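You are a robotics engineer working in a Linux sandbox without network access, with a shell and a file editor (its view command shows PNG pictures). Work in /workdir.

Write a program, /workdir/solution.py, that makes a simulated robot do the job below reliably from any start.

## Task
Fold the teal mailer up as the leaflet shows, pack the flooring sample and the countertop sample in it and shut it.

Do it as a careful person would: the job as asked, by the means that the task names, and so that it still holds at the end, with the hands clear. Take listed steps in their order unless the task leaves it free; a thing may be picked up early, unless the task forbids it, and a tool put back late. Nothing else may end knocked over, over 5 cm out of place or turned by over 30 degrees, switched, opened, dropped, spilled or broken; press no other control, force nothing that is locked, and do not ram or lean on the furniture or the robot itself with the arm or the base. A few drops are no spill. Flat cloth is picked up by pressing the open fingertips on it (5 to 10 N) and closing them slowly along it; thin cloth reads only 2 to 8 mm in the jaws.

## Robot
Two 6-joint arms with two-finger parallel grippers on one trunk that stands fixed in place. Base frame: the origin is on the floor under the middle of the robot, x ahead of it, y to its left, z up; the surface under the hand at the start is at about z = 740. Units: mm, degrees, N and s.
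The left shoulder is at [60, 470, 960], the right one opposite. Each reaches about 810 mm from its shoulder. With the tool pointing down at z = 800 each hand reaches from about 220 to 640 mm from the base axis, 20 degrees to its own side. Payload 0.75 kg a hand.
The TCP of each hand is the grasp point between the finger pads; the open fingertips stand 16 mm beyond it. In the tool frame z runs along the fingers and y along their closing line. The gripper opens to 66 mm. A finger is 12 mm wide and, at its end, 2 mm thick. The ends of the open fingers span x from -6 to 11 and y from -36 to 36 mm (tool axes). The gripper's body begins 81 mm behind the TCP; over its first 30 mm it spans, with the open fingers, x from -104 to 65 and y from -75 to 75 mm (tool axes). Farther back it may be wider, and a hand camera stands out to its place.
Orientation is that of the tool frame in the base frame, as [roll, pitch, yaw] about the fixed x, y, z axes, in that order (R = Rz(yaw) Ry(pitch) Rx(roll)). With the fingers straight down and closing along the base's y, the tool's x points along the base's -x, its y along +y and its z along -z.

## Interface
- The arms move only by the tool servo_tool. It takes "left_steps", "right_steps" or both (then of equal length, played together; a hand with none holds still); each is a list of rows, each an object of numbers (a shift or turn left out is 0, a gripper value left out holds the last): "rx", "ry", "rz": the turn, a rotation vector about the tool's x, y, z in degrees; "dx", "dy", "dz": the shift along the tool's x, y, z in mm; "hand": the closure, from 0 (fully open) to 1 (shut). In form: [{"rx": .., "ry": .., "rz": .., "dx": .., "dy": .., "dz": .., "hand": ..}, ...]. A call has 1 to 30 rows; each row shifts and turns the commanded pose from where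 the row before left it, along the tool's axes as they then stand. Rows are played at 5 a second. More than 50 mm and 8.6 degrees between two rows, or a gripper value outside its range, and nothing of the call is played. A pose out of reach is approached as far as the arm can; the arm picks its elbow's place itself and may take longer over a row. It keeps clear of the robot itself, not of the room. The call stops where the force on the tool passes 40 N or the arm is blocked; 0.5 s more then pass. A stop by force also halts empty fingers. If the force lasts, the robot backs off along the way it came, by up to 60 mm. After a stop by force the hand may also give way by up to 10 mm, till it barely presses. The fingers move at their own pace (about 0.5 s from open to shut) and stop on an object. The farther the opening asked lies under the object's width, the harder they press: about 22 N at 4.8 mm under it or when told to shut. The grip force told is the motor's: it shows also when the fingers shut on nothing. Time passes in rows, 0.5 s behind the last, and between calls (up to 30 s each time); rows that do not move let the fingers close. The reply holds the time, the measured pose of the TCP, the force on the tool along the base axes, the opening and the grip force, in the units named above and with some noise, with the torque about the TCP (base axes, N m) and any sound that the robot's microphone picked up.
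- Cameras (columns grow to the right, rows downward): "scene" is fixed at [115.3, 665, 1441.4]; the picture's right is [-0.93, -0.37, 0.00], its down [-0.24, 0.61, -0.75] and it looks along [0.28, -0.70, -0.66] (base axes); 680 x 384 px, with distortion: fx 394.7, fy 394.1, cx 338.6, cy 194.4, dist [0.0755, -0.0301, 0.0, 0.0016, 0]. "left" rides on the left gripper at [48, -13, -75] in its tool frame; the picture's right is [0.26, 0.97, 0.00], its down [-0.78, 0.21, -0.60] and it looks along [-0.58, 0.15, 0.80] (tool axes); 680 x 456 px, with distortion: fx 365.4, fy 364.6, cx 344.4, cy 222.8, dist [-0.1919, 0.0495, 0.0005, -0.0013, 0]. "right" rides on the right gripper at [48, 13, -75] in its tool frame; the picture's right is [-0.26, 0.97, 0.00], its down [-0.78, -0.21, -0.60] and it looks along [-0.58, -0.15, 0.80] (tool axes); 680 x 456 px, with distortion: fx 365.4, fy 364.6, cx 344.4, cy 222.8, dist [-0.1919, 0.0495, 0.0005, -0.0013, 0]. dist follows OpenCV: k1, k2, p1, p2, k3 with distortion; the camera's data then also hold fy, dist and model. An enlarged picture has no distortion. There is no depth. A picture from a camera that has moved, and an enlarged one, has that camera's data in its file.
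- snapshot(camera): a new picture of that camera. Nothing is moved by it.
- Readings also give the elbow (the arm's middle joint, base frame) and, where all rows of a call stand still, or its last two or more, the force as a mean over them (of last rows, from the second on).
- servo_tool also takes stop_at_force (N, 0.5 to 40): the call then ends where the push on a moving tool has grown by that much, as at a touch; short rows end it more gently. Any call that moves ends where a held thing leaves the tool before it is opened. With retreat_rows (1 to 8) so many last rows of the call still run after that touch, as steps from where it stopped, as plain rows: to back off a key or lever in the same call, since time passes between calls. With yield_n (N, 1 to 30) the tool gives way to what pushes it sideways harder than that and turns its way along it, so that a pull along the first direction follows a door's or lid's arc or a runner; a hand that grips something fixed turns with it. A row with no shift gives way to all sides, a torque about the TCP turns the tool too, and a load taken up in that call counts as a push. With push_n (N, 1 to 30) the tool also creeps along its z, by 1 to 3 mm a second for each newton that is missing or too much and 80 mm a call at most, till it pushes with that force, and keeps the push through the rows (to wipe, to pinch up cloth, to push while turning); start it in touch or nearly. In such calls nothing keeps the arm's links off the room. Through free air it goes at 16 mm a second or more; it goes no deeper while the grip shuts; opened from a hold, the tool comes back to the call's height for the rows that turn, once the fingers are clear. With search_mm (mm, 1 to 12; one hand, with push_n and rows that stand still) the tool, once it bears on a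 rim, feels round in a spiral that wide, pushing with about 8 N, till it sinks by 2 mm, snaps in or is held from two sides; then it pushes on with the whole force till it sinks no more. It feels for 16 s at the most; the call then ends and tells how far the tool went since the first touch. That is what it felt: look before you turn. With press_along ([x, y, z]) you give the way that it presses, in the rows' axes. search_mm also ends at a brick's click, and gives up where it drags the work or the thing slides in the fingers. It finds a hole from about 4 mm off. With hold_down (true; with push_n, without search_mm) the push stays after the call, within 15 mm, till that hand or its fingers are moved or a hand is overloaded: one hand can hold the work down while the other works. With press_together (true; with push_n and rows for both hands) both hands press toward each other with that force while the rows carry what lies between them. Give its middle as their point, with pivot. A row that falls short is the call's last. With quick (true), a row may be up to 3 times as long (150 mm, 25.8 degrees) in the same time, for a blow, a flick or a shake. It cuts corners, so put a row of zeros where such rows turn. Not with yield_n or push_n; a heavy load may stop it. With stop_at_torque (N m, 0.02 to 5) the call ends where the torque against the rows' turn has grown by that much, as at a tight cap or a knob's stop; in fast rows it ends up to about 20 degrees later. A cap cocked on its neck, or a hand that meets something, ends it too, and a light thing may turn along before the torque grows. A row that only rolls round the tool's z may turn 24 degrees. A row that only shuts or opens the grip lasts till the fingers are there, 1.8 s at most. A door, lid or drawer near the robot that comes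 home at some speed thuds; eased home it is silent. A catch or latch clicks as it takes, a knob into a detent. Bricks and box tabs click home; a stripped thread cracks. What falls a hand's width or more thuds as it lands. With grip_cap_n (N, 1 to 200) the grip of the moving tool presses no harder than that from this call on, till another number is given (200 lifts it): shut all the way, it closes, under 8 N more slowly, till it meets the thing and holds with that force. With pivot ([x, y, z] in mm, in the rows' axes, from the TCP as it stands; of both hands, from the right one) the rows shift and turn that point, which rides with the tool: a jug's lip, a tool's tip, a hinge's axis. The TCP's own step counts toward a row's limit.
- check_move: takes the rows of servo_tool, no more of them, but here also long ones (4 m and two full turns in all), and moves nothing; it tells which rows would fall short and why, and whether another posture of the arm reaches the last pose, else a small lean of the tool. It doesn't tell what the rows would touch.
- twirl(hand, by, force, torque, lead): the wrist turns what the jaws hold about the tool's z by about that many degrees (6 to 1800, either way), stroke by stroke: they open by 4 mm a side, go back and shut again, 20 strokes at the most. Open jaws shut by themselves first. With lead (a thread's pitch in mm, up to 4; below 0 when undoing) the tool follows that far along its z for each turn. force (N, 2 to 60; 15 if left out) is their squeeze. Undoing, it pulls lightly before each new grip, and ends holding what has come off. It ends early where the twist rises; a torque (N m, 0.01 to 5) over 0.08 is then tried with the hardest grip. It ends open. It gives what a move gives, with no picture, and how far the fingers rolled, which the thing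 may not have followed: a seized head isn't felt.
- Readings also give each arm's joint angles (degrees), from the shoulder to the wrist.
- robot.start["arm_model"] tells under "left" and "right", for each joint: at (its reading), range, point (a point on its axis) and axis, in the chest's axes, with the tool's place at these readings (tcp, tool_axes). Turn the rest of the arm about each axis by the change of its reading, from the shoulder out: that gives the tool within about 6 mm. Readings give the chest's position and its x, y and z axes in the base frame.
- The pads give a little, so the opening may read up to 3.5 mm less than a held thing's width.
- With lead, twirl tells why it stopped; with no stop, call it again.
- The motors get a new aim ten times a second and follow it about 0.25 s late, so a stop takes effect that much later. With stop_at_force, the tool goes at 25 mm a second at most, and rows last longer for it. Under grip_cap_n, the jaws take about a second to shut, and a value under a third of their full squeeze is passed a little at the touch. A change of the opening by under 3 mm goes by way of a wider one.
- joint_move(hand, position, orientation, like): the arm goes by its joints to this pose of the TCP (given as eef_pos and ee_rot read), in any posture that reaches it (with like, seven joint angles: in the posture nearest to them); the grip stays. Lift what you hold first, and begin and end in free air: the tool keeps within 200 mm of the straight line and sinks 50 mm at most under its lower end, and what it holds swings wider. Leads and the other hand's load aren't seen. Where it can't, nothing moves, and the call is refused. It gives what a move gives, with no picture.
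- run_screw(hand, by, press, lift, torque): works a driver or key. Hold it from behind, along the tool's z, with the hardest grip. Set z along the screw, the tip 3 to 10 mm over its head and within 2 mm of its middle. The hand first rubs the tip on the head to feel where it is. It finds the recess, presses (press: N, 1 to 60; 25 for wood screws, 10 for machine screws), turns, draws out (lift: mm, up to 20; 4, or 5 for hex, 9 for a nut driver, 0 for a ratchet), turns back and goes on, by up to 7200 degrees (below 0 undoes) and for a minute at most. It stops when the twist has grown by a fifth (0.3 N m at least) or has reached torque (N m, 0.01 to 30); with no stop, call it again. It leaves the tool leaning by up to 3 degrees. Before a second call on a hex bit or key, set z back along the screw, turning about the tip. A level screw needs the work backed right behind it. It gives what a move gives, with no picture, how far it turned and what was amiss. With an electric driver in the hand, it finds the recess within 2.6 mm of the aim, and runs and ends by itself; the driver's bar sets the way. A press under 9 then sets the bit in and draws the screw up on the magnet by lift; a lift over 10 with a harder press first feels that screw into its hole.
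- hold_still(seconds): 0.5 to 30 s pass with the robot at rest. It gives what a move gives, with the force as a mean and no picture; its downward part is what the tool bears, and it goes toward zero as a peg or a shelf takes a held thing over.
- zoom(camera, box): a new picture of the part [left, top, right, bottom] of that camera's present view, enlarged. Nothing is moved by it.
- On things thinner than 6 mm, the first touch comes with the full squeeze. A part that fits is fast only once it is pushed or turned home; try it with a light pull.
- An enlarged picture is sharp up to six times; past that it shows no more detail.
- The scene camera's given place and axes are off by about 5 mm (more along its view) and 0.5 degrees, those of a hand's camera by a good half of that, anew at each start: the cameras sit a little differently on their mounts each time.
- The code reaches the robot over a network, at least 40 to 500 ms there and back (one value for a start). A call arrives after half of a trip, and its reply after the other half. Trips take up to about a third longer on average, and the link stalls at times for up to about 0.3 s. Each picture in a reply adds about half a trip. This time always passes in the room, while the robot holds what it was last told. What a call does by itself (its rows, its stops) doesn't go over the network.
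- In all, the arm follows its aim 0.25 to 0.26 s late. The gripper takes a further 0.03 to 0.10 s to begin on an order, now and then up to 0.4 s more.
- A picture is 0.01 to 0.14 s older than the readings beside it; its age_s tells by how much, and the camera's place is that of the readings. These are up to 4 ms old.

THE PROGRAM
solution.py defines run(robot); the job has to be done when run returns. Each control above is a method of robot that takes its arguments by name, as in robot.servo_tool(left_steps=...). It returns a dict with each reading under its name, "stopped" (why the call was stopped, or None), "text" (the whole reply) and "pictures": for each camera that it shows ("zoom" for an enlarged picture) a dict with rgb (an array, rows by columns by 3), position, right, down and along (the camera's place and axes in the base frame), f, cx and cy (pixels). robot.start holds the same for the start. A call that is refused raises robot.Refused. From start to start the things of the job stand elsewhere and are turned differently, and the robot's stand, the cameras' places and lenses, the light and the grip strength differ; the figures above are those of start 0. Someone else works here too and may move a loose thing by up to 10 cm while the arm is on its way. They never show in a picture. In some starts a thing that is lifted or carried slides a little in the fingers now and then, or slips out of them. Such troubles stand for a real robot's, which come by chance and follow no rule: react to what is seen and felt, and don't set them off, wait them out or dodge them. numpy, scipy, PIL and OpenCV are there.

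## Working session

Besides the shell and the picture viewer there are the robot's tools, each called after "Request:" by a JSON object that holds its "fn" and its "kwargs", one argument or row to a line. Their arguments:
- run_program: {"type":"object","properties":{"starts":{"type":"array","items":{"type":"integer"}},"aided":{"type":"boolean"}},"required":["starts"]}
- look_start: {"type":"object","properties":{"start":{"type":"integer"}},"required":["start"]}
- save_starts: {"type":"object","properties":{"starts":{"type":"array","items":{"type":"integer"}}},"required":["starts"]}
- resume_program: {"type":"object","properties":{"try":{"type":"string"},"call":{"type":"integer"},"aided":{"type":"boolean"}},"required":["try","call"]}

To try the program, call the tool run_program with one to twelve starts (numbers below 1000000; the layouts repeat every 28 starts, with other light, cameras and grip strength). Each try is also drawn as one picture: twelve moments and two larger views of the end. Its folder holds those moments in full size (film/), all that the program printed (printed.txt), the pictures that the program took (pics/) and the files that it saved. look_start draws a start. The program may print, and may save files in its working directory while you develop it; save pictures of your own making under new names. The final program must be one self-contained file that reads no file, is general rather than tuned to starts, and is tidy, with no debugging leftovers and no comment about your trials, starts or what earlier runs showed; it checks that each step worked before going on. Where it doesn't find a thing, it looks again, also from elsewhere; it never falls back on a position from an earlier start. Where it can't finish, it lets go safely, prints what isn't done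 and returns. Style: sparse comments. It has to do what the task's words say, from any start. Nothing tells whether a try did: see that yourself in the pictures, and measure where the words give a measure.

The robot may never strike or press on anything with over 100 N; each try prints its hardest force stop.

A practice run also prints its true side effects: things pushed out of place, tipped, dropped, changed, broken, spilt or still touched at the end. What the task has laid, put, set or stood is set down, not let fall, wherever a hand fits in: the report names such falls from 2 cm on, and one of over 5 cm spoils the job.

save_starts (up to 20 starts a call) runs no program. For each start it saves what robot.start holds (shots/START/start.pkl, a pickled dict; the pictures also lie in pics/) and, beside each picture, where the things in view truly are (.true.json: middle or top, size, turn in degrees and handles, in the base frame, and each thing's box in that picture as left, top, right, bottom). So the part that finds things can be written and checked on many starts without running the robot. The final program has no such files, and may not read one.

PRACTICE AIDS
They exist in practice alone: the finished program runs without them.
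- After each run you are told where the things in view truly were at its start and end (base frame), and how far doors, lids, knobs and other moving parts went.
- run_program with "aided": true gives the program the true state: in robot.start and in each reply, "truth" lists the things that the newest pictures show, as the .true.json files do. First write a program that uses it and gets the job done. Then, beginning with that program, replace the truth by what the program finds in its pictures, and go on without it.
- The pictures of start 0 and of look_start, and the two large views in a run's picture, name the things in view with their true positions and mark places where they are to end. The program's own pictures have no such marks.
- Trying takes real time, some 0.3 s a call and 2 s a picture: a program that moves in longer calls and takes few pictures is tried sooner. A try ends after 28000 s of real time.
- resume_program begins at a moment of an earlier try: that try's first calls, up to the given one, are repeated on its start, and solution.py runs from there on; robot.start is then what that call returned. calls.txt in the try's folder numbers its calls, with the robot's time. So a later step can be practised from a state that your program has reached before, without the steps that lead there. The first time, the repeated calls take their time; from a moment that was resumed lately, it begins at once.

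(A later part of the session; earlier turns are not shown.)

```bash
cd /workdir; cat dev/lg.py; cat dev/pv.py; cat dev/base.py; ls runs | tail -20
```

```text
"""lg.py RUN [s] : steps+events | lg.py RUN m lo hi : moves | lg.py RUN f lo hi : fits"""
import sys,pickle,glob,numpy as np
NAME={1:'right',-1:'left'}
SHORT={'front wall':'front','back wall':'back','lid':'lid','tuck flap':'tuck'}
for s_,w_ in NAME.items(): SHORT.update({w_+' front ear':('front ear',s_),w_+' back ear':('back ear',s_),w_+' outer wall':('outer',s_),w_+' wall top':('rim',s_),w_+' inner wall':('inner',s_),w_+' lid wing':('wing',s_)})
ORDER=['front','back','lid','tuck']+[(n,s) for s in (1,-1) for n in('front ear','back ear','outer','rim','inner','wing')]
def tag(k): return k[0] if isinstance(k,str) else 'LR'[k[1]>0]+''.join(w[0] for w in k[0].split())
def tang(T): return {SHORT[n[12:]]:t['now'] for n,t in T.items() if n[12:] in SHORT and 'now' in t}
def read(d):
    L=pickle.load(open('runs/%s/log.pkl'%d,'rb')); T={}; out=[]
    for l in L:
        if l[0] in('move','pic'): T={**T,**l[7]}
        out.append((l,T))
    return out
def pose(T):
    m=T.get('teal mailer'); return 'M%.0f,%.0f,%.0f/%.0f/%.0f'%(*m['centre'],m['yaw'],m['tilt']) if m else 'M?'
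def local(T,p):
    m=T['teal mailer']; a=np.radians(m['yaw']); d=p-[*m['centre'][:2],740]; return np.array([d[0]*np.cos(a)+d[1]*np.sin(a),-d[0]*np.sin(a)+d[1]*np.cos(a),d[2]])
def elocal(st,p,rel=False):
    a=np.radians(st[5]); d=p-(0 if rel else np.r_[st[:2],740]); return np.array([d[0]*np.cos(a)+d[1]*np.sin(a),-d[0]*np.sin(a)+d[1]*np.cos(a),d[2]])
def place(w): return '>'.join(n for n,_ in w if n not in('<lambda>','until','action','go','together','play','call','view','zoomed','<listcomp>'))[-42:]
f3=lambda v:'%.0f,%.0f,%.0f'%tuple(v)
def changed(T,last):
    A=tang(T); s=' '.join('%s=%.0f'%(tag(k),A[k]) for k in ORDER if k in A and abs(A[k]-last.get(k,0))>=1); last.update({k:v for k,v in A.items() if abs(v-last.get(k,0))>=1}); return s
if __name__=='__main__':
  for d in sorted(glob.glob('runs/'+sys.argv[1])):
    d=d[5:]; mode=(sys.argv[2:] or 's')[0]; lo,hi=map(int,(sys.argv[3:]+['0','9999'])[:2] if len(sys.argv)!=4 else (sys.argv[3],9999)); last={}; print('==',d); t=0; g=None; w=[]
    for l,T in read(d):
        if l[0]=='move': t=l[2]
        if l[0] in('move','pic'): w=l[8]
        if l[0]=='fit' and g is None and 'teal mailer' in T: m=T['teal mailer']; g=l[2][[0,1,5]]-[*m['centre'][:2],m['yaw']]
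        if not lo<=l[1]<=hi: continue
        if l[0]=='step': print('%d t%.0f %s %s -> [%d %s]'%(l[1],t,pose(T),changed(T,last) if mode=='s' else '',l[2],l[3]))
        elif l[0] in('failed','refused'): print('  ',l[1],'!!',l[2][:90],place(w))
        elif l[0]=='move':
            if mode=='m':
                print(l[1],place(l[8])[-22:],*['%s(%s e%s F%s g%.1f)'%('LR'[h>0],f3(elocal(l[6],a[0])),f3(elocal(l[6],a[0]-a[1],1)),f3(elocal(l[6],a[4],1)),a[3]) for h,a in l[5].items() if h in l[4] or 'both' in sys.argv],pose(T),changed(T,last),l[9] or '',l[10] or '')
            elif l[10] or l[9] and 'held' not in l[9]: print('  ',l[1],place(l[8]),l[10] or '',(l[9] or '')[:60])
        elif l[0]=='fit' and mode in 'fe':
            m=T.get('teal mailer'); A=tang(T); e=l[2][[0,1,5]]-[*m['centre'][:2],m['yaw']]-g; bad=['%s %.0f/%.0f'%(tag(k),l[2][6+i],A[k]) for i,k in enumerate(ORDER) if k in A and abs(l[2][6+i]-A[k])>(4 if mode=='f' else 10)]
            if mode=='f' or bad or np.abs(e).max()>3: print('  ',l[1],place(w)[-26:],'%.1f,%.1f,%.1f'%tuple(e),'hits %d %.2f'%l[4:6],*bad)
        elif l[0]=='sample' and mode in 'fes':
            s=T.get(l[2]); print('  ',l[1],l[2][:5],place(w)[-12:],f3(l[3][[0,1,5]]),'true',s and f3([*s['centre'][:2],s['yaw']]),l[4],'%.2f'%l[5])
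"""pv.py RUN n1,n2,.. [map] [width]: pictures with the outline of the next fit"""
exec(open('dev/base.py').read())
from PIL import Image
def pics(spec,mode='',W=660,cols=3):
    out=[]
    for run,ns in spec:
        A,P=load('runs/'+run); L=pickle.load(open('runs/%s/log.pkl'%run,'rb'))
        for n in ns:
            l=[p for p in P if p[1]>=n][0]; v=mkview(A,l); F=[f for f in L if f[0] in('fit','sample') and f[1]>=l[1]]; F=[f for f in F if f[1]==F[0][1]]; f=max(F,key=lambda f:f[4])
            shape,st=(MAILER,f[2]) if f[0]=='fit' else ([s for s in SAMPLES.values() if s.name==f[2]][0],f[3])
            im=v.rgb.copy() if mode in('','raw') else np.repeat(np.clip(v.maps[mode]*255,0,255).astype(np.uint8)[...,None],3,2)
            if mode!='raw':
                im[v.clear<.5]//=2; i,p,o=shape.silhouette(st,v.eye); m=v.match(shape,st,4)
                for k,q in zip(i,v.project(p)[0]): cv2.circle(im,tuple(np.round(q).astype(int)),1,(255,255,0) if k in m.index else (255,0,0),-1)
            im=cv2.resize(im,(W,int(im.shape[0]*W/im.shape[1])),interpolation=cv2.INTER_AREA)[:int(W*.68)]; im=np.pad(im,((0,int(W*.68)-len(im)),(0,0),(0,0))); cv2.putText(im,'%s %d'%(run[4:],l[1]),(4,16),0,.55,(255,0,0),2); out.append(im)
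    out+=[out[0]*0]*(-len(out)%cols); Image.fromarray(np.vstack([np.hstack(out[i:i+cols]) for i in range(0,len(out),cols)])).save('dev/t.png')
if __name__=='__main__':
    a=[x for x in sys.argv[1:] if x not in('raw','teal','warm')]; pics([(r,list(map(int,n.split(',')))) for r,n in zip(a[::2],a[1::2])],([x for x in sys.argv if x in('raw','teal','warm')]+[''])[0])
import sys,pickle,json,glob,time,os
exec(''.join(open('src/'+f).read() for f in sorted(os.listdir('src')) if f.endswith('.py')))
np.set_printoptions(precision=1,suppress=True,linewidth=200)
class R: pass
def load(d):
    L=pickle.load(open(d+'/log.pkl','rb')); r=R(); r.start=pickle.load(open('shots/4/start.pkl','rb')); A=Arms(r); return A,[l for l in L if l[0]=='pic']
def mkview(A,l,cal=None):
    _,n,cam,p,Q,state,C,T=l[:8]; C=cal or C; p=dict(p); p['rgb']=cv2.imdecode(p['rgb'],1); s={'scene':0,'left':-1,'right':1}[cam]
    for h in Q: A[h].q,A[h].gap=Q[h][:2]; A[h].offsets=C[h][6:12]; A[h].shift=base_shift(h,C[h][6:12],C[h][12:])
    v=View(p,A,s,C[s]); v.rgb=p['rgb']; v.T=T; v.n=n; return v
070_start4
071_start4
072_start4
073_start4
074_start4
075_start4
076_start4
077_start10
077_start17
077_start19
077_start26
077_start4
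077_start5
077_start6
077_start9
078_start10
078_start17
078_start22
078_start25
078_start4
```

```bash
cd /workdir; python3 dev/lg.py '078_start17' s | grep -v "floor\|count" | cut -c1-170; python3 dev/lg.py '078_start22' s | grep -v "floor\|count" | cut -c1-170
```

```text
== 078_start17
1 t0 M?  -> [0 finding the mailer]
53 t103 M357,-156,741/-59/0  -> [1 making room]
85 t213 M357,-156,741/-59/0  -> [2 right back ear]
149 t344 M312,-4,742/-88/0 Rbe=102 -> [3 left back ear]
184 t425 M314,-6,742/-89/0 Lbe=102 -> [4 front wall]
300 t695 M344,35,741/-52/0 f=89 Rfe=-19 Lfe=-19 -> [5 right front ear]
   339 fold_front_ear>sweep_front_ear  stopped in row 29 (right hand): the force on the tool passed
   341 !! an arm was stopped: stopped in row 29 (right hand): the force on the tool passed its limit fold_front_ear>sweep_front_ear>halt>sync
382 t872 M326,2,742/-89/0 Rfe=101 Rw=1 -> [6 left front ear]
   392 fold_front_ear>sweep_front_ear  stopped in row 30 (left hand): the force on the tool passed 
   394 !! an arm was stopped: stopped in row 30 (left hand): the force on the tool passed its limit  fold_front_ear>sweep_front_ear>halt>sync
402 t921 M327,0,742/-89/0 Lfe=10 -> [7 prying the right side flap]
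422 t965 M327,1,742/-89/0 Ri=12 -> [8 prying the left side flap]
   432 pry_side>pry  stopped in row 6 (left hand): the force on the tool passed i
   434 !! an arm was stopped: stopped in row 6 (left hand): the force on the tool passed its limit a pry_side>pry>halt>sync
   450 pry_side>pry  stopped in row 6 (left hand): the force on the tool passed i
   452 !! an arm was stopped: stopped in row 6 (left hand): the force on the tool passed its limit a pry_side>pry>halt>sync
   469 pry_side>pry  stopped in row 6 (left hand): the force on the tool passed i
   471 !! an arm was stopped: stopped in row 6 (left hand): the force on the tool passed its limit a pry_side>pry>halt>sync
   488 pry_side>pry  stopped in row 6 (left hand): the force on the tool passed i
   490 !! an arm was stopped: stopped in row 6 (left hand): the force on the tool passed its limit a pry_side>pry>halt>sync
   496 !! could not lift the left side flap pry_side>stands>look
== 078_start22
1 t0 M?  -> [0 finding the mailer]
53 t94 M387,-100,741/-127/0  -> [1 making room]
122 t335 M387,-100,741/-127/0  -> [2 right back ear]
   131 fold_back_ear>drag>slide  stopped in row 7 (right hand): the force on the tool passed 
   133 !! an arm was stopped: stopped in row 7 (right hand): the force on the tool passed its limit  fold_back_ear>drag>slide>halt>sync
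233 t534 M317,5,742/-92/0 Rbe=102 -> [3 left back ear]
267 t605 M321,-7,742/-94/0 Lbe=102 -> [4 front wall]
331 t741 M349,35,741/-51/0 f=85 Rfe=-4 Lfe=-4 -> [5 right front ear]
   340 fold_front_ear>drag>slide  stopped in row 5 (left hand): the force on the tool passed i
   342 !! an arm was stopped: stopped in row 5 (left hand): the force on the tool passed its limit a fold_front_ear>drag>slide>halt>sync
   359 fold_front_ear>drag>slide  stopped in row 9 (left hand): the force on the tool passed i
   361 !! an arm was stopped: stopped in row 9 (left hand): the force on the tool passed its limit a fold_front_ear>drag>slide>halt>sync
430 t919 M324,-1,742/-86/0 Rfe=101 Lr=1 -> [6 left front ear]
448 t968 M324,-3,742/-87/0 Lfe=101 -> [7 prying the right side flap]
504 t1070 M320,10,742/-90/0 Ri=16 -> [8 prying the left side flap]
524 t1111 M321,-3,742/-89/0 Lr=-0 Li=10 -> [9 back wall]
554 t1170 M311,20,741/-75/0 b=92 Lbe=91 -> [10 leaning the lid back]
562 t1195 M311,19,741/-75/0 l=-34 t=-2 -> [11 right side wall]
   580 fold_right_side>fold_side>roll_side click, click 
589 t1288 M308,19,741/-76/0 b=88 Rfe=90 Rbe=90 Ro=90 Rr=94 Ri=86 Lbe=93 -> [12 left side wall]
   617 fold_left_side>fold_side>roll_side  stopped in row 19 (left hand): the force on the tool passed 
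   619 !! an arm was stopped: stopped in row 19 (left hand): the force on the tool passed its limit  ld_left_side>fold_side>roll_side>halt>sync
   634 fold_left_side>fold_side>roll_side click, click 
654 t1458 M339,2,741/-90/0 b=85 Rr=92 Ri=87 Lfe=90 Lbe=90 Lo=90 Lr=92 Li=87 -> [13 packing the samples]
```

```bash
cd /workdir; python3 dev/lg.py '078_start17' m 85 150 | cut -c1-200
```

```text
== 078_start17
85 t213 M357,-156,741/-59/0  -> [2 right back ear]
86 ar>drag>slide>press_on R(126,41,89 e1,1,-1 F-1,-8,2 g0.0) L(-125,38,89 e-0,-2,-1 F-14,-0,-0 g0.0) M357,-156,741/-59/0   
90 ar>drag>slide>press_on R(126,38,6 e1,-2,-2 F-0,1,2 g0.0) L(-127,38,6 e-2,-2,-2 F4,1,2 g0.0) M357,-156,741/-59/0   
91 ag>slide>press_on>land R(126,37,2 e1,-3,-3 F-0,0,3 g0.0) L(-128,37,2 e-3,-3,-3 F-1,-0,3 g0.0) M357,-156,741/-59/0   
92 ag>slide>press_on>land R(126,37,1 e1,-3,-2 F-1,-1,5 g0.0) L(-128,37,2 e-3,-3,-1 F-6,1,6 g0.0) M357,-156,741/-59/0   
93 ag>slide>press_on>land R(126,37,1 e1,-3,1 F-0,-5,10 g0.0) M357,-156,742/-59/0   
94 ag>slide>press_on>land R(126,38,0 e1,1,-1 F-1,4,18 g0.0) L(-127,37,1 e0,0,-0 F9,1,16 g0.0) M357,-156,742/-59/0   
95 ld_back_ear>drag>slide R(-21,5,1 e8,0,1 F6,-4,10 g0.0) L(-245,136,2 e-0,-2,1 F9,0,6 g0.0) M311,-22,742/-86/0   
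96 ck_ear>drag>slide>lift R(127,37,89 e1,-1,-1 F1,-1,-5 g0.0) L(-128,39,90 e-1,2,0 F-1,-2,-6 g0.0) M311,-20,742/-86/0   
97 ck_ear>drag>slide>rest R(262,15,168 e2,-0,-2 F-6,5,-2 g65.4) L(-260,16,171 e-0,1,1 F7,7,-1 g65.7) M311,-20,742/-86/0   
101 ar>drag>slide>press_on R(125,40,87 e0,0,-3 F6,-5,2 g0.0) L(-124,39,88 e1,-1,-2 F-7,-6,1 g0.1) M311,-20,742/-86/0   
105 ar>drag>slide>press_on R(126,38,6 e1,-2,-2 F-1,1,3 g0.0) L(-125,39,7 e0,-1,-1 F2,3,2 g0.1) M311,-20,742/-86/0   
106 ag>slide>press_on>land R(127,38,1 e2,-2,-4 F-0,-0,4 g0.0) L(-125,39,4 e-0,-1,-2 F2,2,3 g0.1) M311,-20,742/-86/0   
107 ag>slide>press_on>land R(126,38,1 e1,-2,-2 F2,-1,7 g0.0) L(-125,39,2 e-0,-1,-1 F0,1,6 g0.1) M311,-20,742/-86/0   
108 ag>slide>press_on>land L(-125,39,2 e-0,-1,1 F-4,-2,10 g0.1) M311,-20,742/-86/0   
109 ag>slide>press_on>land R(126,38,0 e-0,-0,-0 F-4,4,19 g0.0) L(-125,39,2 e-0,0,-0 F4,5,17 g0.1) M311,-20,742/-86/0   
110 ld_back_ear>drag>slide R(116,35,1 e6,7,0 F8,1,17 g0.0) L(-137,45,2 e4,-3,0 F9,3,3 g0.1) M311,-9,742/-88/0   
111 ck_ear>drag>slide>lift R(127,38,88 e1,-0,-2 F1,-0,-5 g0.0) L(-126,41,91 e-1,1,1 F-2,-2,-5 g0.1) M310,-6,742/-89/0   
112 ck_ear>drag>slide>rest R(261,15,168 e1,-0,-2 F-5,5,-1 g65.8) L(-260,16,171 e-0,1,1 F6,5,-0 g65.7) M310,-6,742/-89/0   
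116 fold_back_ear>pry R(150,82,67 e0,0,-3 F7,-4,2 g65.8) M310,-6,742/-89/0   
120 fold_back_ear>pry R(151,81,2 e2,-1,-3 F-1,2,2 g65.8) M310,-6,742/-89/0   
121 fold_back_ear>pry>land R(151,81,-1 e2,-1,-4 F-1,2,3 g65.8) M310,-6,742/-89/0   
122 fold_back_ear>pry>land R(151,80,-2 e2,-2,-2 F-0,1,6 g65.8) M310,-6,742/-89/0   
123 fold_back_ear>pry>land R(151,80,-2 e-0,-0,-1 F-4,3,20 g65.7) M310,-6,742/-89/0   
124 fold_back_ear>pry R(85,80,2 e0,-1,-1 F5,-4,17 g66.0) M310,-6,742/-89/0   
125 fold_back_ear>pry R(144,82,1 e11,2,1 F21,-12,23 g66.4) M310,-6,742/-89/0   
126 fold_back_ear>pry R(74,81,2 e-0,-1,-1 F4,-4,20 g66.3) M310,-6,742/-89/0   
127 fold_back_ear>pry R(71,81,2 e-0,-1,-1 F10,-5,23 g60.5) M310,-6,742/-89/0   
128 fold_back_ear>pry R(72,81,2 e-0,0,-0 F8,-4,21 g60.0) M310,-6,742/-89/0 Rbe=14  
129 fold_back_ear>pry R(72,81,2 e-1,-0,-0 F10,-5,21 g57.8) M310,-6,742/-89/0 Rbe=37  
130 fold_back_ear>pry R(72,80,80 e-0,-1,-2 F-8,5,-2 g65.6) M310,-5,742/-89/0 Rbe=15  
131 fold_back_ear>pry>grip R(73,80,80 e-0,-1,-2 F-6,6,-4 g65.6) M310,-5,742/-89/0   
132 fold_back_ear>press_on L(-50,10,89 e-0,-0,-1 F-7,-4,2 g0.0) M310,-5,742/-89/0   
136 fold_back_ear>press_on L(-52,11,7 e-2,1,-1 F1,2,3 g0.0) M310,-5,742/-89/0   
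137 back_ear>press_on>land L(-52,11,3 e-2,1,-3 F-1,1,3 g0.0) M310,-5,742/-89/0   
138 back_ear>press_on>land L(-53,11,2 e-3,1,-1 F-5,-2,6 g0.0) M310,-5,741/-89/0   
139 back_ear>press_on>land L(-52,11,2 e1,0,-0 F6,2,22 g0.0) M310,-6,741/-89/0   
140 fold_back_ear>calm L(-52,11,2 e1,0,-0 F6,2,13 g0.0) M310,-6,741/-89/0   
141 fold_back_ear>fold R(144,82,1 e5,0,1 F14,-8,14 g66.0) M310,-5,741/-89/0   
142 fold_back_ear>fold R(54,80,7 e2,-2,3 F17,-14,22 g66.0) M311,-4,741/-88/0 Rbe=172  
143 old_back_ear>fold>wait M312,-4,741/-88/0   
144 fold_back_ear>fold R(106,83,94 e-0,1,-2 F0,-1,-5 g65.5) M312,-4,741/-88/0 Rbe=102  
145 fold_back_ear>lift L(-52,11,89 e0,0,-1 F-2,-2,-4 g0.0) M312,-4,742/-88/0   
146 fold_back_ear>rest R(259,5,168 e2,-1,-2 F-5,6,-1 g65.5) L(-264,22,171 e-1,0,1 F6,6,-1 g66.0) M312,-4,742/-88/0   
149 t344 M312,-4,742/-88/0  -> [3 left back ear]
150 fold_back_ear>pry L(-148,82,69 e1,-0,-1 F-6,-5,1 g66.0) M312,-4,742/-88/0   
```

```bash
cd /workdir; python3 dev/lg.py '078_start17' m 184 345 | cut -c1-200
```

```text
== 078_start17
184 t425 M314,-6,742/-89/0  -> [4 front wall]
185 nt>drag>slide>press_on R(123,1,89 e-2,1,-1 F3,-2,2 g0.0) L(-125,41,89 e-0,1,-1 F-7,-6,2 g0.2) M314,-6,742/-89/0 Rbe=102 Lbe=102  
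189 nt>drag>slide>press_on R(126,-2,5 e1,-2,-3 F-1,2,3 g0.0) L(-126,40,8 e-1,-0,-0 F1,3,3 g0.2) M314,-6,742/-89/0   
190 ag>slide>press_on>land R(126,-2,4 e1,-2,-2 F-0,1,5 g0.0) L(-127,39,3 e-2,-1,-2 F0,0,3 g0.2) M315,-6,741/-89/0   
191 ag>slide>press_on>land R(126,-2,3 e1,-2,0 F5,-3,12 g0.0) L(-127,39,3 e-2,-1,0 F-2,-1,7 g0.2) M315,-6,741/-89/0   
192 ag>slide>press_on>land R(126,-2,3 e-0,0,-0 F-2,4,17 g0.0) L(-126,39,3 e0,0,-0 F1,2,17 g0.2) M315,-6,741/-89/0   
193 fold_front>drag>slide R(90,85,3 e2,-5,-0 F11,-12,24 g0.0) L(-149,-12,3 e-3,1,0 F2,5,4 g0.2) M340,15,741/-63/0 Rr=1  
194 _front>drag>slide>lift R(127,-2,88 e1,-0,-2 F-1,-1,-5 g0.0) L(-126,39,90 e1,0,0 F-2,-0,-6 g0.2) M341,16,742/-63/0   
195 _front>drag>slide>rest R(221,-166,168 e0,-2,-2 F-1,7,-1 g66.1) L(-210,129,171 e0,2,1 F-0,-0,-6 g65.9) M341,16,742/-63/0   
199 nt>drag>slide>press_on R(124,1,88 e-1,1,-2 F3,-8,2 g0.3) L(-124,40,90 e1,0,0 F-6,-1,2 g0.0) M341,16,742/-63/0   
203 nt>drag>slide>press_on R(124,-3,4 e-1,-3,-4 F-1,1,5 g0.3) L(-126,40,9 e-1,-0,1 F2,0,1 g0.0) M341,16,741/-63/0   
204 ag>slide>press_on>land R(123,-3,3 e-2,-3,-2 F0,-2,6 g0.3) L(-127,40,5 e-2,0,-0 F3,1,3 g0.0) M341,16,741/-63/0   
205 ag>slide>press_on>land R(123,-3,3 e-2,-3,0 F2,-6,12 g0.3) L(-127,40,3 e-2,-0,0 F-2,-0,6 g0.0) M341,16,741/-63/0   
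206 ag>slide>press_on>land L(-127,40,3 e-2,-0,3 F-5,1,13 g0.0) M341,16,741/-63/0   
207 ag>slide>press_on>land R(123,-2,3 e-0,0,-0 F-0,5,18 g0.3) L(-127,40,3 e-0,0,-0 F3,1,17 g0.0) M341,16,741/-63/0   
208 fold_front>drag>slide R(122,2,3 e-1,-3,0 F3,-14,22 g0.3) L(-132,28,4 e-2,7,0 F8,6,4 g0.0) M339,17,741/-60/0   
209 _front>drag>slide>lift R(124,-2,88 e1,0,-2 F-0,-0,-4 g0.3) L(-127,40,90 e-0,0,0 F-2,-1,-5 g0.0) M339,16,742/-59/0   
210 _front>drag>slide>rest R(222,-166,169 e1,-1,-1 F-1,8,-2 g65.7) L(-209,127,172 e1,1,2 F-0,-1,-5 g65.7) M339,16,742/-59/0   
214 fold_front>pry R(54,-130,69 e-1,1,-1 F4,-5,1 g65.7) M339,16,742/-59/0   
218 fold_front>pry R(55,-132,4 e-0,-2,-1 F-1,2,3 g65.7) M339,16,742/-59/0   
219 fold_front>pry>land R(55,-133,1 e-0,-2,-1 F-1,2,7 g65.7) M339,16,742/-59/0   
220 fold_front>pry>land R(55,-132,1 e-0,-2,1 F1,-1,14 g66.1) M339,16,742/-59/0   
221 fold_front>pry>land R(55,-132,1 e-0,-0,-0 F-1,4,22 g65.5) M339,16,742/-59/0   
222 fold_front>pry R(54,-67,3 e-0,-0,-0 F4,-6,15 g65.4) M339,16,742/-59/0   
223 fold_front>pry R(53,-125,0 e-1,-10,0 F8,-24,22 g66.0) M339,16,742/-59/0   
224 fold_front>pry R(52,-56,2 e-2,-0,-1 F1,-4,20 g66.0) M339,16,742/-59/0   
225 fold_front>pry R(52,-54,2 e-1,-1,-1 F3,-11,22 g60.7) M339,16,742/-59/0   
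226 fold_front>pry R(52,-55,3 e-0,0,1 F6,-12,22 g60.3) M339,16,741/-59/0 f=12  
227 fold_front>pry R(56,-53,-9 e4,2,-11 F1,-2,10 g0.0) M322,0,742/-61/0 f=0  
228 fold_front>pry R(53,-56,80 e1,-0,-2 F-4,10,-3 g65.7) M342,20,742/-60/0   
229 fold_front>pry>grip R(53,-56,80 e1,-1,-2 F-4,8,-3 g65.7) M342,20,742/-60/0   
230 fold_front>press_on L(-41,19,89 e-1,1,-1 F-9,-1,2 g0.1) M342,20,742/-60/0   
234 fold_front>press_on L(-39,20,10 e1,2,2 F-5,-3,8 g0.1) M343,23,742/-60/0   
235 ld_front>press_on>land L(-37,20,10 e3,2,5 F-5,-4,10 g0.1) M343,23,742/-60/0   
236 ld_front>press_on>land L(-35,20,10 e5,2,7 F-4,-3,12 g0.1) M343,24,742/-60/0 Lbe=105  
237 ld_front>press_on>land L(-38,20,9 e-3,-0,-2 F2,-5,27 g0.1) M343,24,742/-60/0   
238 fold_front>calm L(-39,20,9 e-3,-0,-2 F1,-3,17 g0.1) M342,24,742/-60/0 Lbe=104  
239 fold_front>fold R(55,-125,0 e0,-5,0 F6,-17,14 g66.0) M342,24,742/-60/0   
240 fold_front>fold R(56,-80,45 e1,-70,18 F4,-8,1 g65.5) M340,36,741/-58/0 f=1 Lbe=119  
241 fold_front>fold R(58,-22,41 e3,-12,14 F4,-11,1 g65.5) M340,36,741/-58/0   
242 fold_front>fold R(59,-10,12 e4,0,-14 F3,-10,3 g65.5) M340,36,741/-58/0   
243 fold_front>fold>wait M340,36,741/-58/0   
244 fold_front>fold R(54,-74,109 e-1,1,-1 F1,-1,-5 g65.5) M340,36,741/-58/0   
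245 fold_front>lift L(-36,22,89 e-1,2,-1 F-2,-1,-4 g0.1) M340,37,742/-58/0 Lbe=103  
246 fold_front>rest R(232,-161,169 e1,0,-1 F-1,8,-1 g65.5) L(-215,106,171 e-1,1,1 F7,2,-1 g65.3) M340,37,742/-58/0   
250 nt>drag>slide>press_on R(124,0,88 e-1,0,-2 F3,-9,0 g0.0) L(-125,40,89 e-0,0,-1 F2,1,4 g0.0) M340,37,742/-58/0   
254 nt>drag>slide>press_on R(124,-2,4 e-1,-2,-4 F0,2,2 g0.0) L(-126,39,8 e-1,-1,-0 F3,0,3 g0.0) M340,37,742/-58/0   
255 ag>slide>press_on>land R(125,-1,3 e-0,-1,-2 F1,-1,5 g0.0) L(-127,39,5 e-2,-1,-1 F1,1,4 g0.0) M340,37,742/-58/0   
256 ag>slide>press_on>land R(125,-1,3 e-0,-1,-0 F3,-7,10 g0.0) L(-128,39,4 e-3,-1,1 F-3,0,8 g0.0) M340,37,741/-58/0   
257 ag>slide>press_on>land L(-127,39,3 e-2,-1,3 F-8,1,15 g0.0) M340,37,741/-58/0   
258 ag>slide>press_on>land R(125,-1,2 e-0,0,-1 F1,4,19 g0.0) L(-127,40,3 e0,0,-0 F6,1,17 g0.0) M340,37,741/-58/0   
259 fold_front>drag>slide R(139,-14,3 e-3,-0,1 F-4,10,7 g0.0) L(-114,28,3 e-4,7,-0 F-13,5,20 g0.0) M338,20,742/-58/0   
260 _front>drag>slide>lift R(126,1,88 e2,2,-2 F-0,-1,-4 g0.0) L(-128,40,90 e-0,0,-0 F-2,-1,-5 g0.0) M337,17,742/-57/0   
261 _front>drag>slide>rest R(222,-165,169 e2,0,-1 F-2,8,-1 g66.1) L(-210,128,172 e0,2,2 F-1,-1,-6 g66.2) M337,17,742/-57/0   
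265 fold_front>pry R(54,-128,69 e-1,2,-1 F3,-4,1 g66.1) M337,17,742/-57/0   
269 fold_front>pry R(55,-132,3 e-0,-2,-2 F-0,1,4 g66.1) M337,17,742/-57/0   
270 fold_front>pry>land R(55,-133,-0 e-0,-2,-3 F-1,1,6 g66.1) M337,17,742/-57/0   
271 fold_front>pry>land R(55,-133,-0 e0,-2,-0 F1,-3,12 g66.1) M337,17,742/-57/0   
272 fold_front>pry>land R(55,-132,-0 e-0,0,-0 F-1,2,23 g66.1) M337,17,742/-57/0   
273 fold_front>pry R(55,-67,3 e-0,-0,-0 F4,-8,17 g65.5) M337,17,742/-57/0 f=0  
274 fold_front>pry R(54,-124,0 e-1,-9,0 F7,-25,22 g66.1) M337,17,742/-57/0   
275 fold_front>pry R(53,-56,3 e-1,-0,-1 F1,-6,19 g66.0) M337,17,742/-57/0   
276 fold_front>pry R(53,-54,3 e-1,-1,-1 F3,-12,23 g61.1) M337,17,742/-57/0   
277 fold_front>pry R(53,-55,3 e-0,0,0 F4,-13,21 g61.1) M337,17,742/-57/0 f=12  
278 fold_front>pry R(53,-54,3 e-0,1,1 F4,-14,24 g60.9) M337,17,741/-57/0 f=23  
279 fold_front>pry R(53,-54,80 e-0,1,-3 F-4,10,-2 g65.9) M340,18,742/-58/0 f=6  
280 fold_front>pry>grip R(53,-55,80 e0,0,-3 F-4,10,-2 g65.9) M340,18,742/-58/0   
281 fold_front>press_on L(-41,20,88 e-1,2,-2 F-8,-1,3 g0.1) M340,18,742/-58/0   
285 fold_front>press_on L(-39,20,11 e1,2,3 F-5,-2,9 g0.1) M340,19,742/-58/0 Lbe=100  
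286 ld_front>press_on>land L(-37,20,11 e3,2,5 F-4,-4,10 g0.1) M340,19,742/-58/0 Lbe=103  
287 ld_front>press_on>land L(-35,20,10 e5,2,7 F-4,-3,12 g0.1) M340,19,742/-58/0 Lbe=104  
288 ld_front>press_on>land L(-38,20,9 e-3,1,-2 F2,-5,28 g0.1) M340,19,742/-58/0 Lbe=103  
289 fold_front>calm L(-38,20,9 e-4,0,-2 F-2,-2,17 g0.1) M340,19,742/-58/0   
290 fold_front>fold R(54,-125,1 e-1,-5,1 F7,-20,17 g65.9) M340,19,742/-58/0   
291 fold_front>fold R(58,-84,41 e3,-76,18 F7,-15,2 g65.9) M343,35,741/-52/0 f=43 Lbe=120  
292 fold_front>fold R(55,-21,41 e0,-13,18 F3,-12,5 g65.9) M343,35,741/-52/0 f=113  
293 fold_front>fold R(55,-7,22 e0,1,-1 F5,-17,19 g65.9) M344,35,741/-52/0 f=145 Rfe=-21 Lfe=-21  
294 fold_front>fold>wait M344,35,741/-52/0 f=150 Rfe=-41 Lfe=-41  
295 fold_front>fold R(53,-75,109 e-2,1,-1 F1,0,-4 g65.9) M344,35,741/-52/0 f=89 Rfe=-19 Lfe=-19  
296 fold_front>lift L(-34,21,90 e0,2,-0 F-2,-1,-5 g0.1) M344,35,741/-52/0 Lbe=103  
297 fold_front>rest R(228,-164,167 e1,0,-3 F-2,7,-1 g65.9) L(-213,116,171 e-1,1,1 F7,3,-2 g66.1) M344,35,741/-52/0   
300 t695 M344,35,741/-52/0  -> [5 right front ear]
301 ar>drag>slide>press_on R(124,2,87 e-1,2,-3 F1,-9,0 g0.5) L(-125,41,89 e0,1,-1 F3,-0,3 g0.1) M344,35,741/-52/0   
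305 ar>drag>slide>press_on R(123,-1,4 e-2,-1,-4 F0,3,5 g0.5) L(-126,40,7 e-1,0,-1 F2,1,3 g0.1) M344,35,741/-52/0   
306 ag>slide>press_on>land R(123,-1,3 e-2,-1,-2 F1,-1,7 g0.5) L(-127,40,5 e-2,0,-1 F0,-0,3 g0.1) M344,35,741/-52/0   
307 ag>slide>press_on>land R(123,-1,3 e-2,-1,0 F2,-8,10 g0.5) L(-127,40,3 e-2,-0,0 F-3,1,8 g0.1) M344,35,741/-52/0   
308 ag>slide>press_on>land L(-126,40,3 e-1,-0,3 F-8,3,16 g0.1) M344,35,741/-52/0   
309 ag>slide>press_on>land R(123,0,2 e-0,0,-1 F2,-2,18 g0.5) L(-126,40,3 e0,0,-0 F4,0,18 g0.1) M344,35,741/-52/0   
310 d_front_ear>drag>slide R(113,-112,3 e3,6,1 F1,12,5 g0.5) L(-63,68,3 e-3,-0,0 F-11,-4,20 g0.1) M336,-1,741/-81/0 Lr=1  
311 nt_ear>drag>slide>lift R(121,1,88 e-2,1,-2 F1,0,-6 g0.5) L(-127,42,90 e-1,2,-0 F-1,-2,-4 g0.1) M335,-1,742/-82/0   
312 nt_ear>drag>slide>rest R(261,6,168 e1,2,-2 F-6,6,-2 g66.0) L(-261,5,170 e-1,1,0 F6,6,-0 g66.2) M335,-1,742/-82/0   
316 ar>drag>slide>press_on R(123,42,87 e-2,2,-3 F4,-6,1 g0.0) L(-125,41,89 e-0,1,-1 F-6,-6,1 g0.1) M335,-1,742/-82/0   
320 ar>drag>slide>press_on R(125,39,4 e0,-1,-4 F0,1,2 g0.0) L(-126,40,8 e-1,-0,-0 F2,1,2 g0.1) M335,-1,742/-82/0   
321 ag>slide>press_on>land R(124,40,3 e-1,0,-2 F1,0,6 g0.0) L(-126,39,4 e-1,-1,-2 F1,-0,2 g0.1) M336,0,742/-81/0   
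322 ag>slide>press_on>land R(124,41,3 e-1,1,-0 F3,-1,12 g0.0) L(-126,39,3 e-1,-1,0 F-4,-1,8 g0.1) M336,0,742/-81/0   
323 ag>slide>press_on>land R(124,41,2 e-0,0,-0 F2,-1,21 g0.0) L(-126,40,3 e0,0,-0 F2,1,16 g0.1) M336,0,742/-81/0   
324 d_front_ear>drag>slide R(128,11,3 e1,5,1 F-5,10,4 g0.0) L(-121,42,3 e-2,-1,0 F-9,-6,18 g0.1) M327,-2,742/-87/0   
325 nt_ear>drag>slide>lift R(122,43,87 e-2,3,-3 F1,-1,-5 g0.0) L(-125,41,90 e1,1,0 F-2,-2,-5 g0.1) M326,-2,742/-87/0   
326 nt_ear>drag>slide>rest R(260,5,167 e-0,1,-3 F-6,6,-1 g65.8) L(-261,5,171 e-1,1,1 F5,6,-1 g65.6) M326,-2,742/-87/0   
330 d_front_ear>hold_front L(-54,-57,133 e2,1,0 F-3,-2,2 g42.2) M326,-2,742/-87/0   
334 d_front_ear>hold_front L(-45,-57,44 e-3,0,-2 F-6,-3,3 g42.2) M326,-2,742/-87/0   
335 _ear>hold_front>settle L(-41,-57,46 e1,1,-0 F-7,-4,2 g42.2) M326,-2,742/-87/0   
336 >hold_front>pinch>grip L(-40,-57,46 e2,0,-0 F-3,-1,2 g2.1) M325,-2,742/-87/0   
337 hold_front>pinch>press L(-40,-57,46 e0,-0,-0 F1,1,16 g2.1) M325,-2,742/-87/0   
338 front>pinch>press>calm L(-40,-57,46 e0,-0,-0 F0,-0,10 g2.1) M325,-2,742/-87/0   
339 nt_ear>sweep_front_ear R(114,-82,47 e-3,0,16 F1,1,2 g0.0) M326,-1,742/-87/0 f=90 Rfe=-15 stopped in row 29 (right hand): the force on the tool passed its limit at 54 N (the readings are from after
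340 ep_front_ear>halt>sync M326,-1,742/-87/0   
341 ep_front_ear>halt>sync M326,-1,742/-87/0   
   341 !! an arm was stopped: stopped in row 29 (right hand): the force on the tool passed its limit fold_front_ear>sweep_front_ear>halt>sync
342 t_ear>withdraw>release L(-63,-56,89 e1,1,-0 F7,2,-4 g27.4) M326,-1,742/-87/0 f=89  
343 ront_ear>withdraw>lift L(-64,-55,130 e0,1,0 F-1,-2,-5 g27.4) M326,-1,742/-87/0   
344 t_ear>withdraw>release R(127,-69,93 e0,1,-1 F0,-2,-5 g25.8) M343,7,742/-89/0 Rfe=-9  
345 ront_ear>withdraw>lift R(127,-67,130 e0,2,-0 F-0,-1,-5 g25.8) M343,7,742/-89/0   
```

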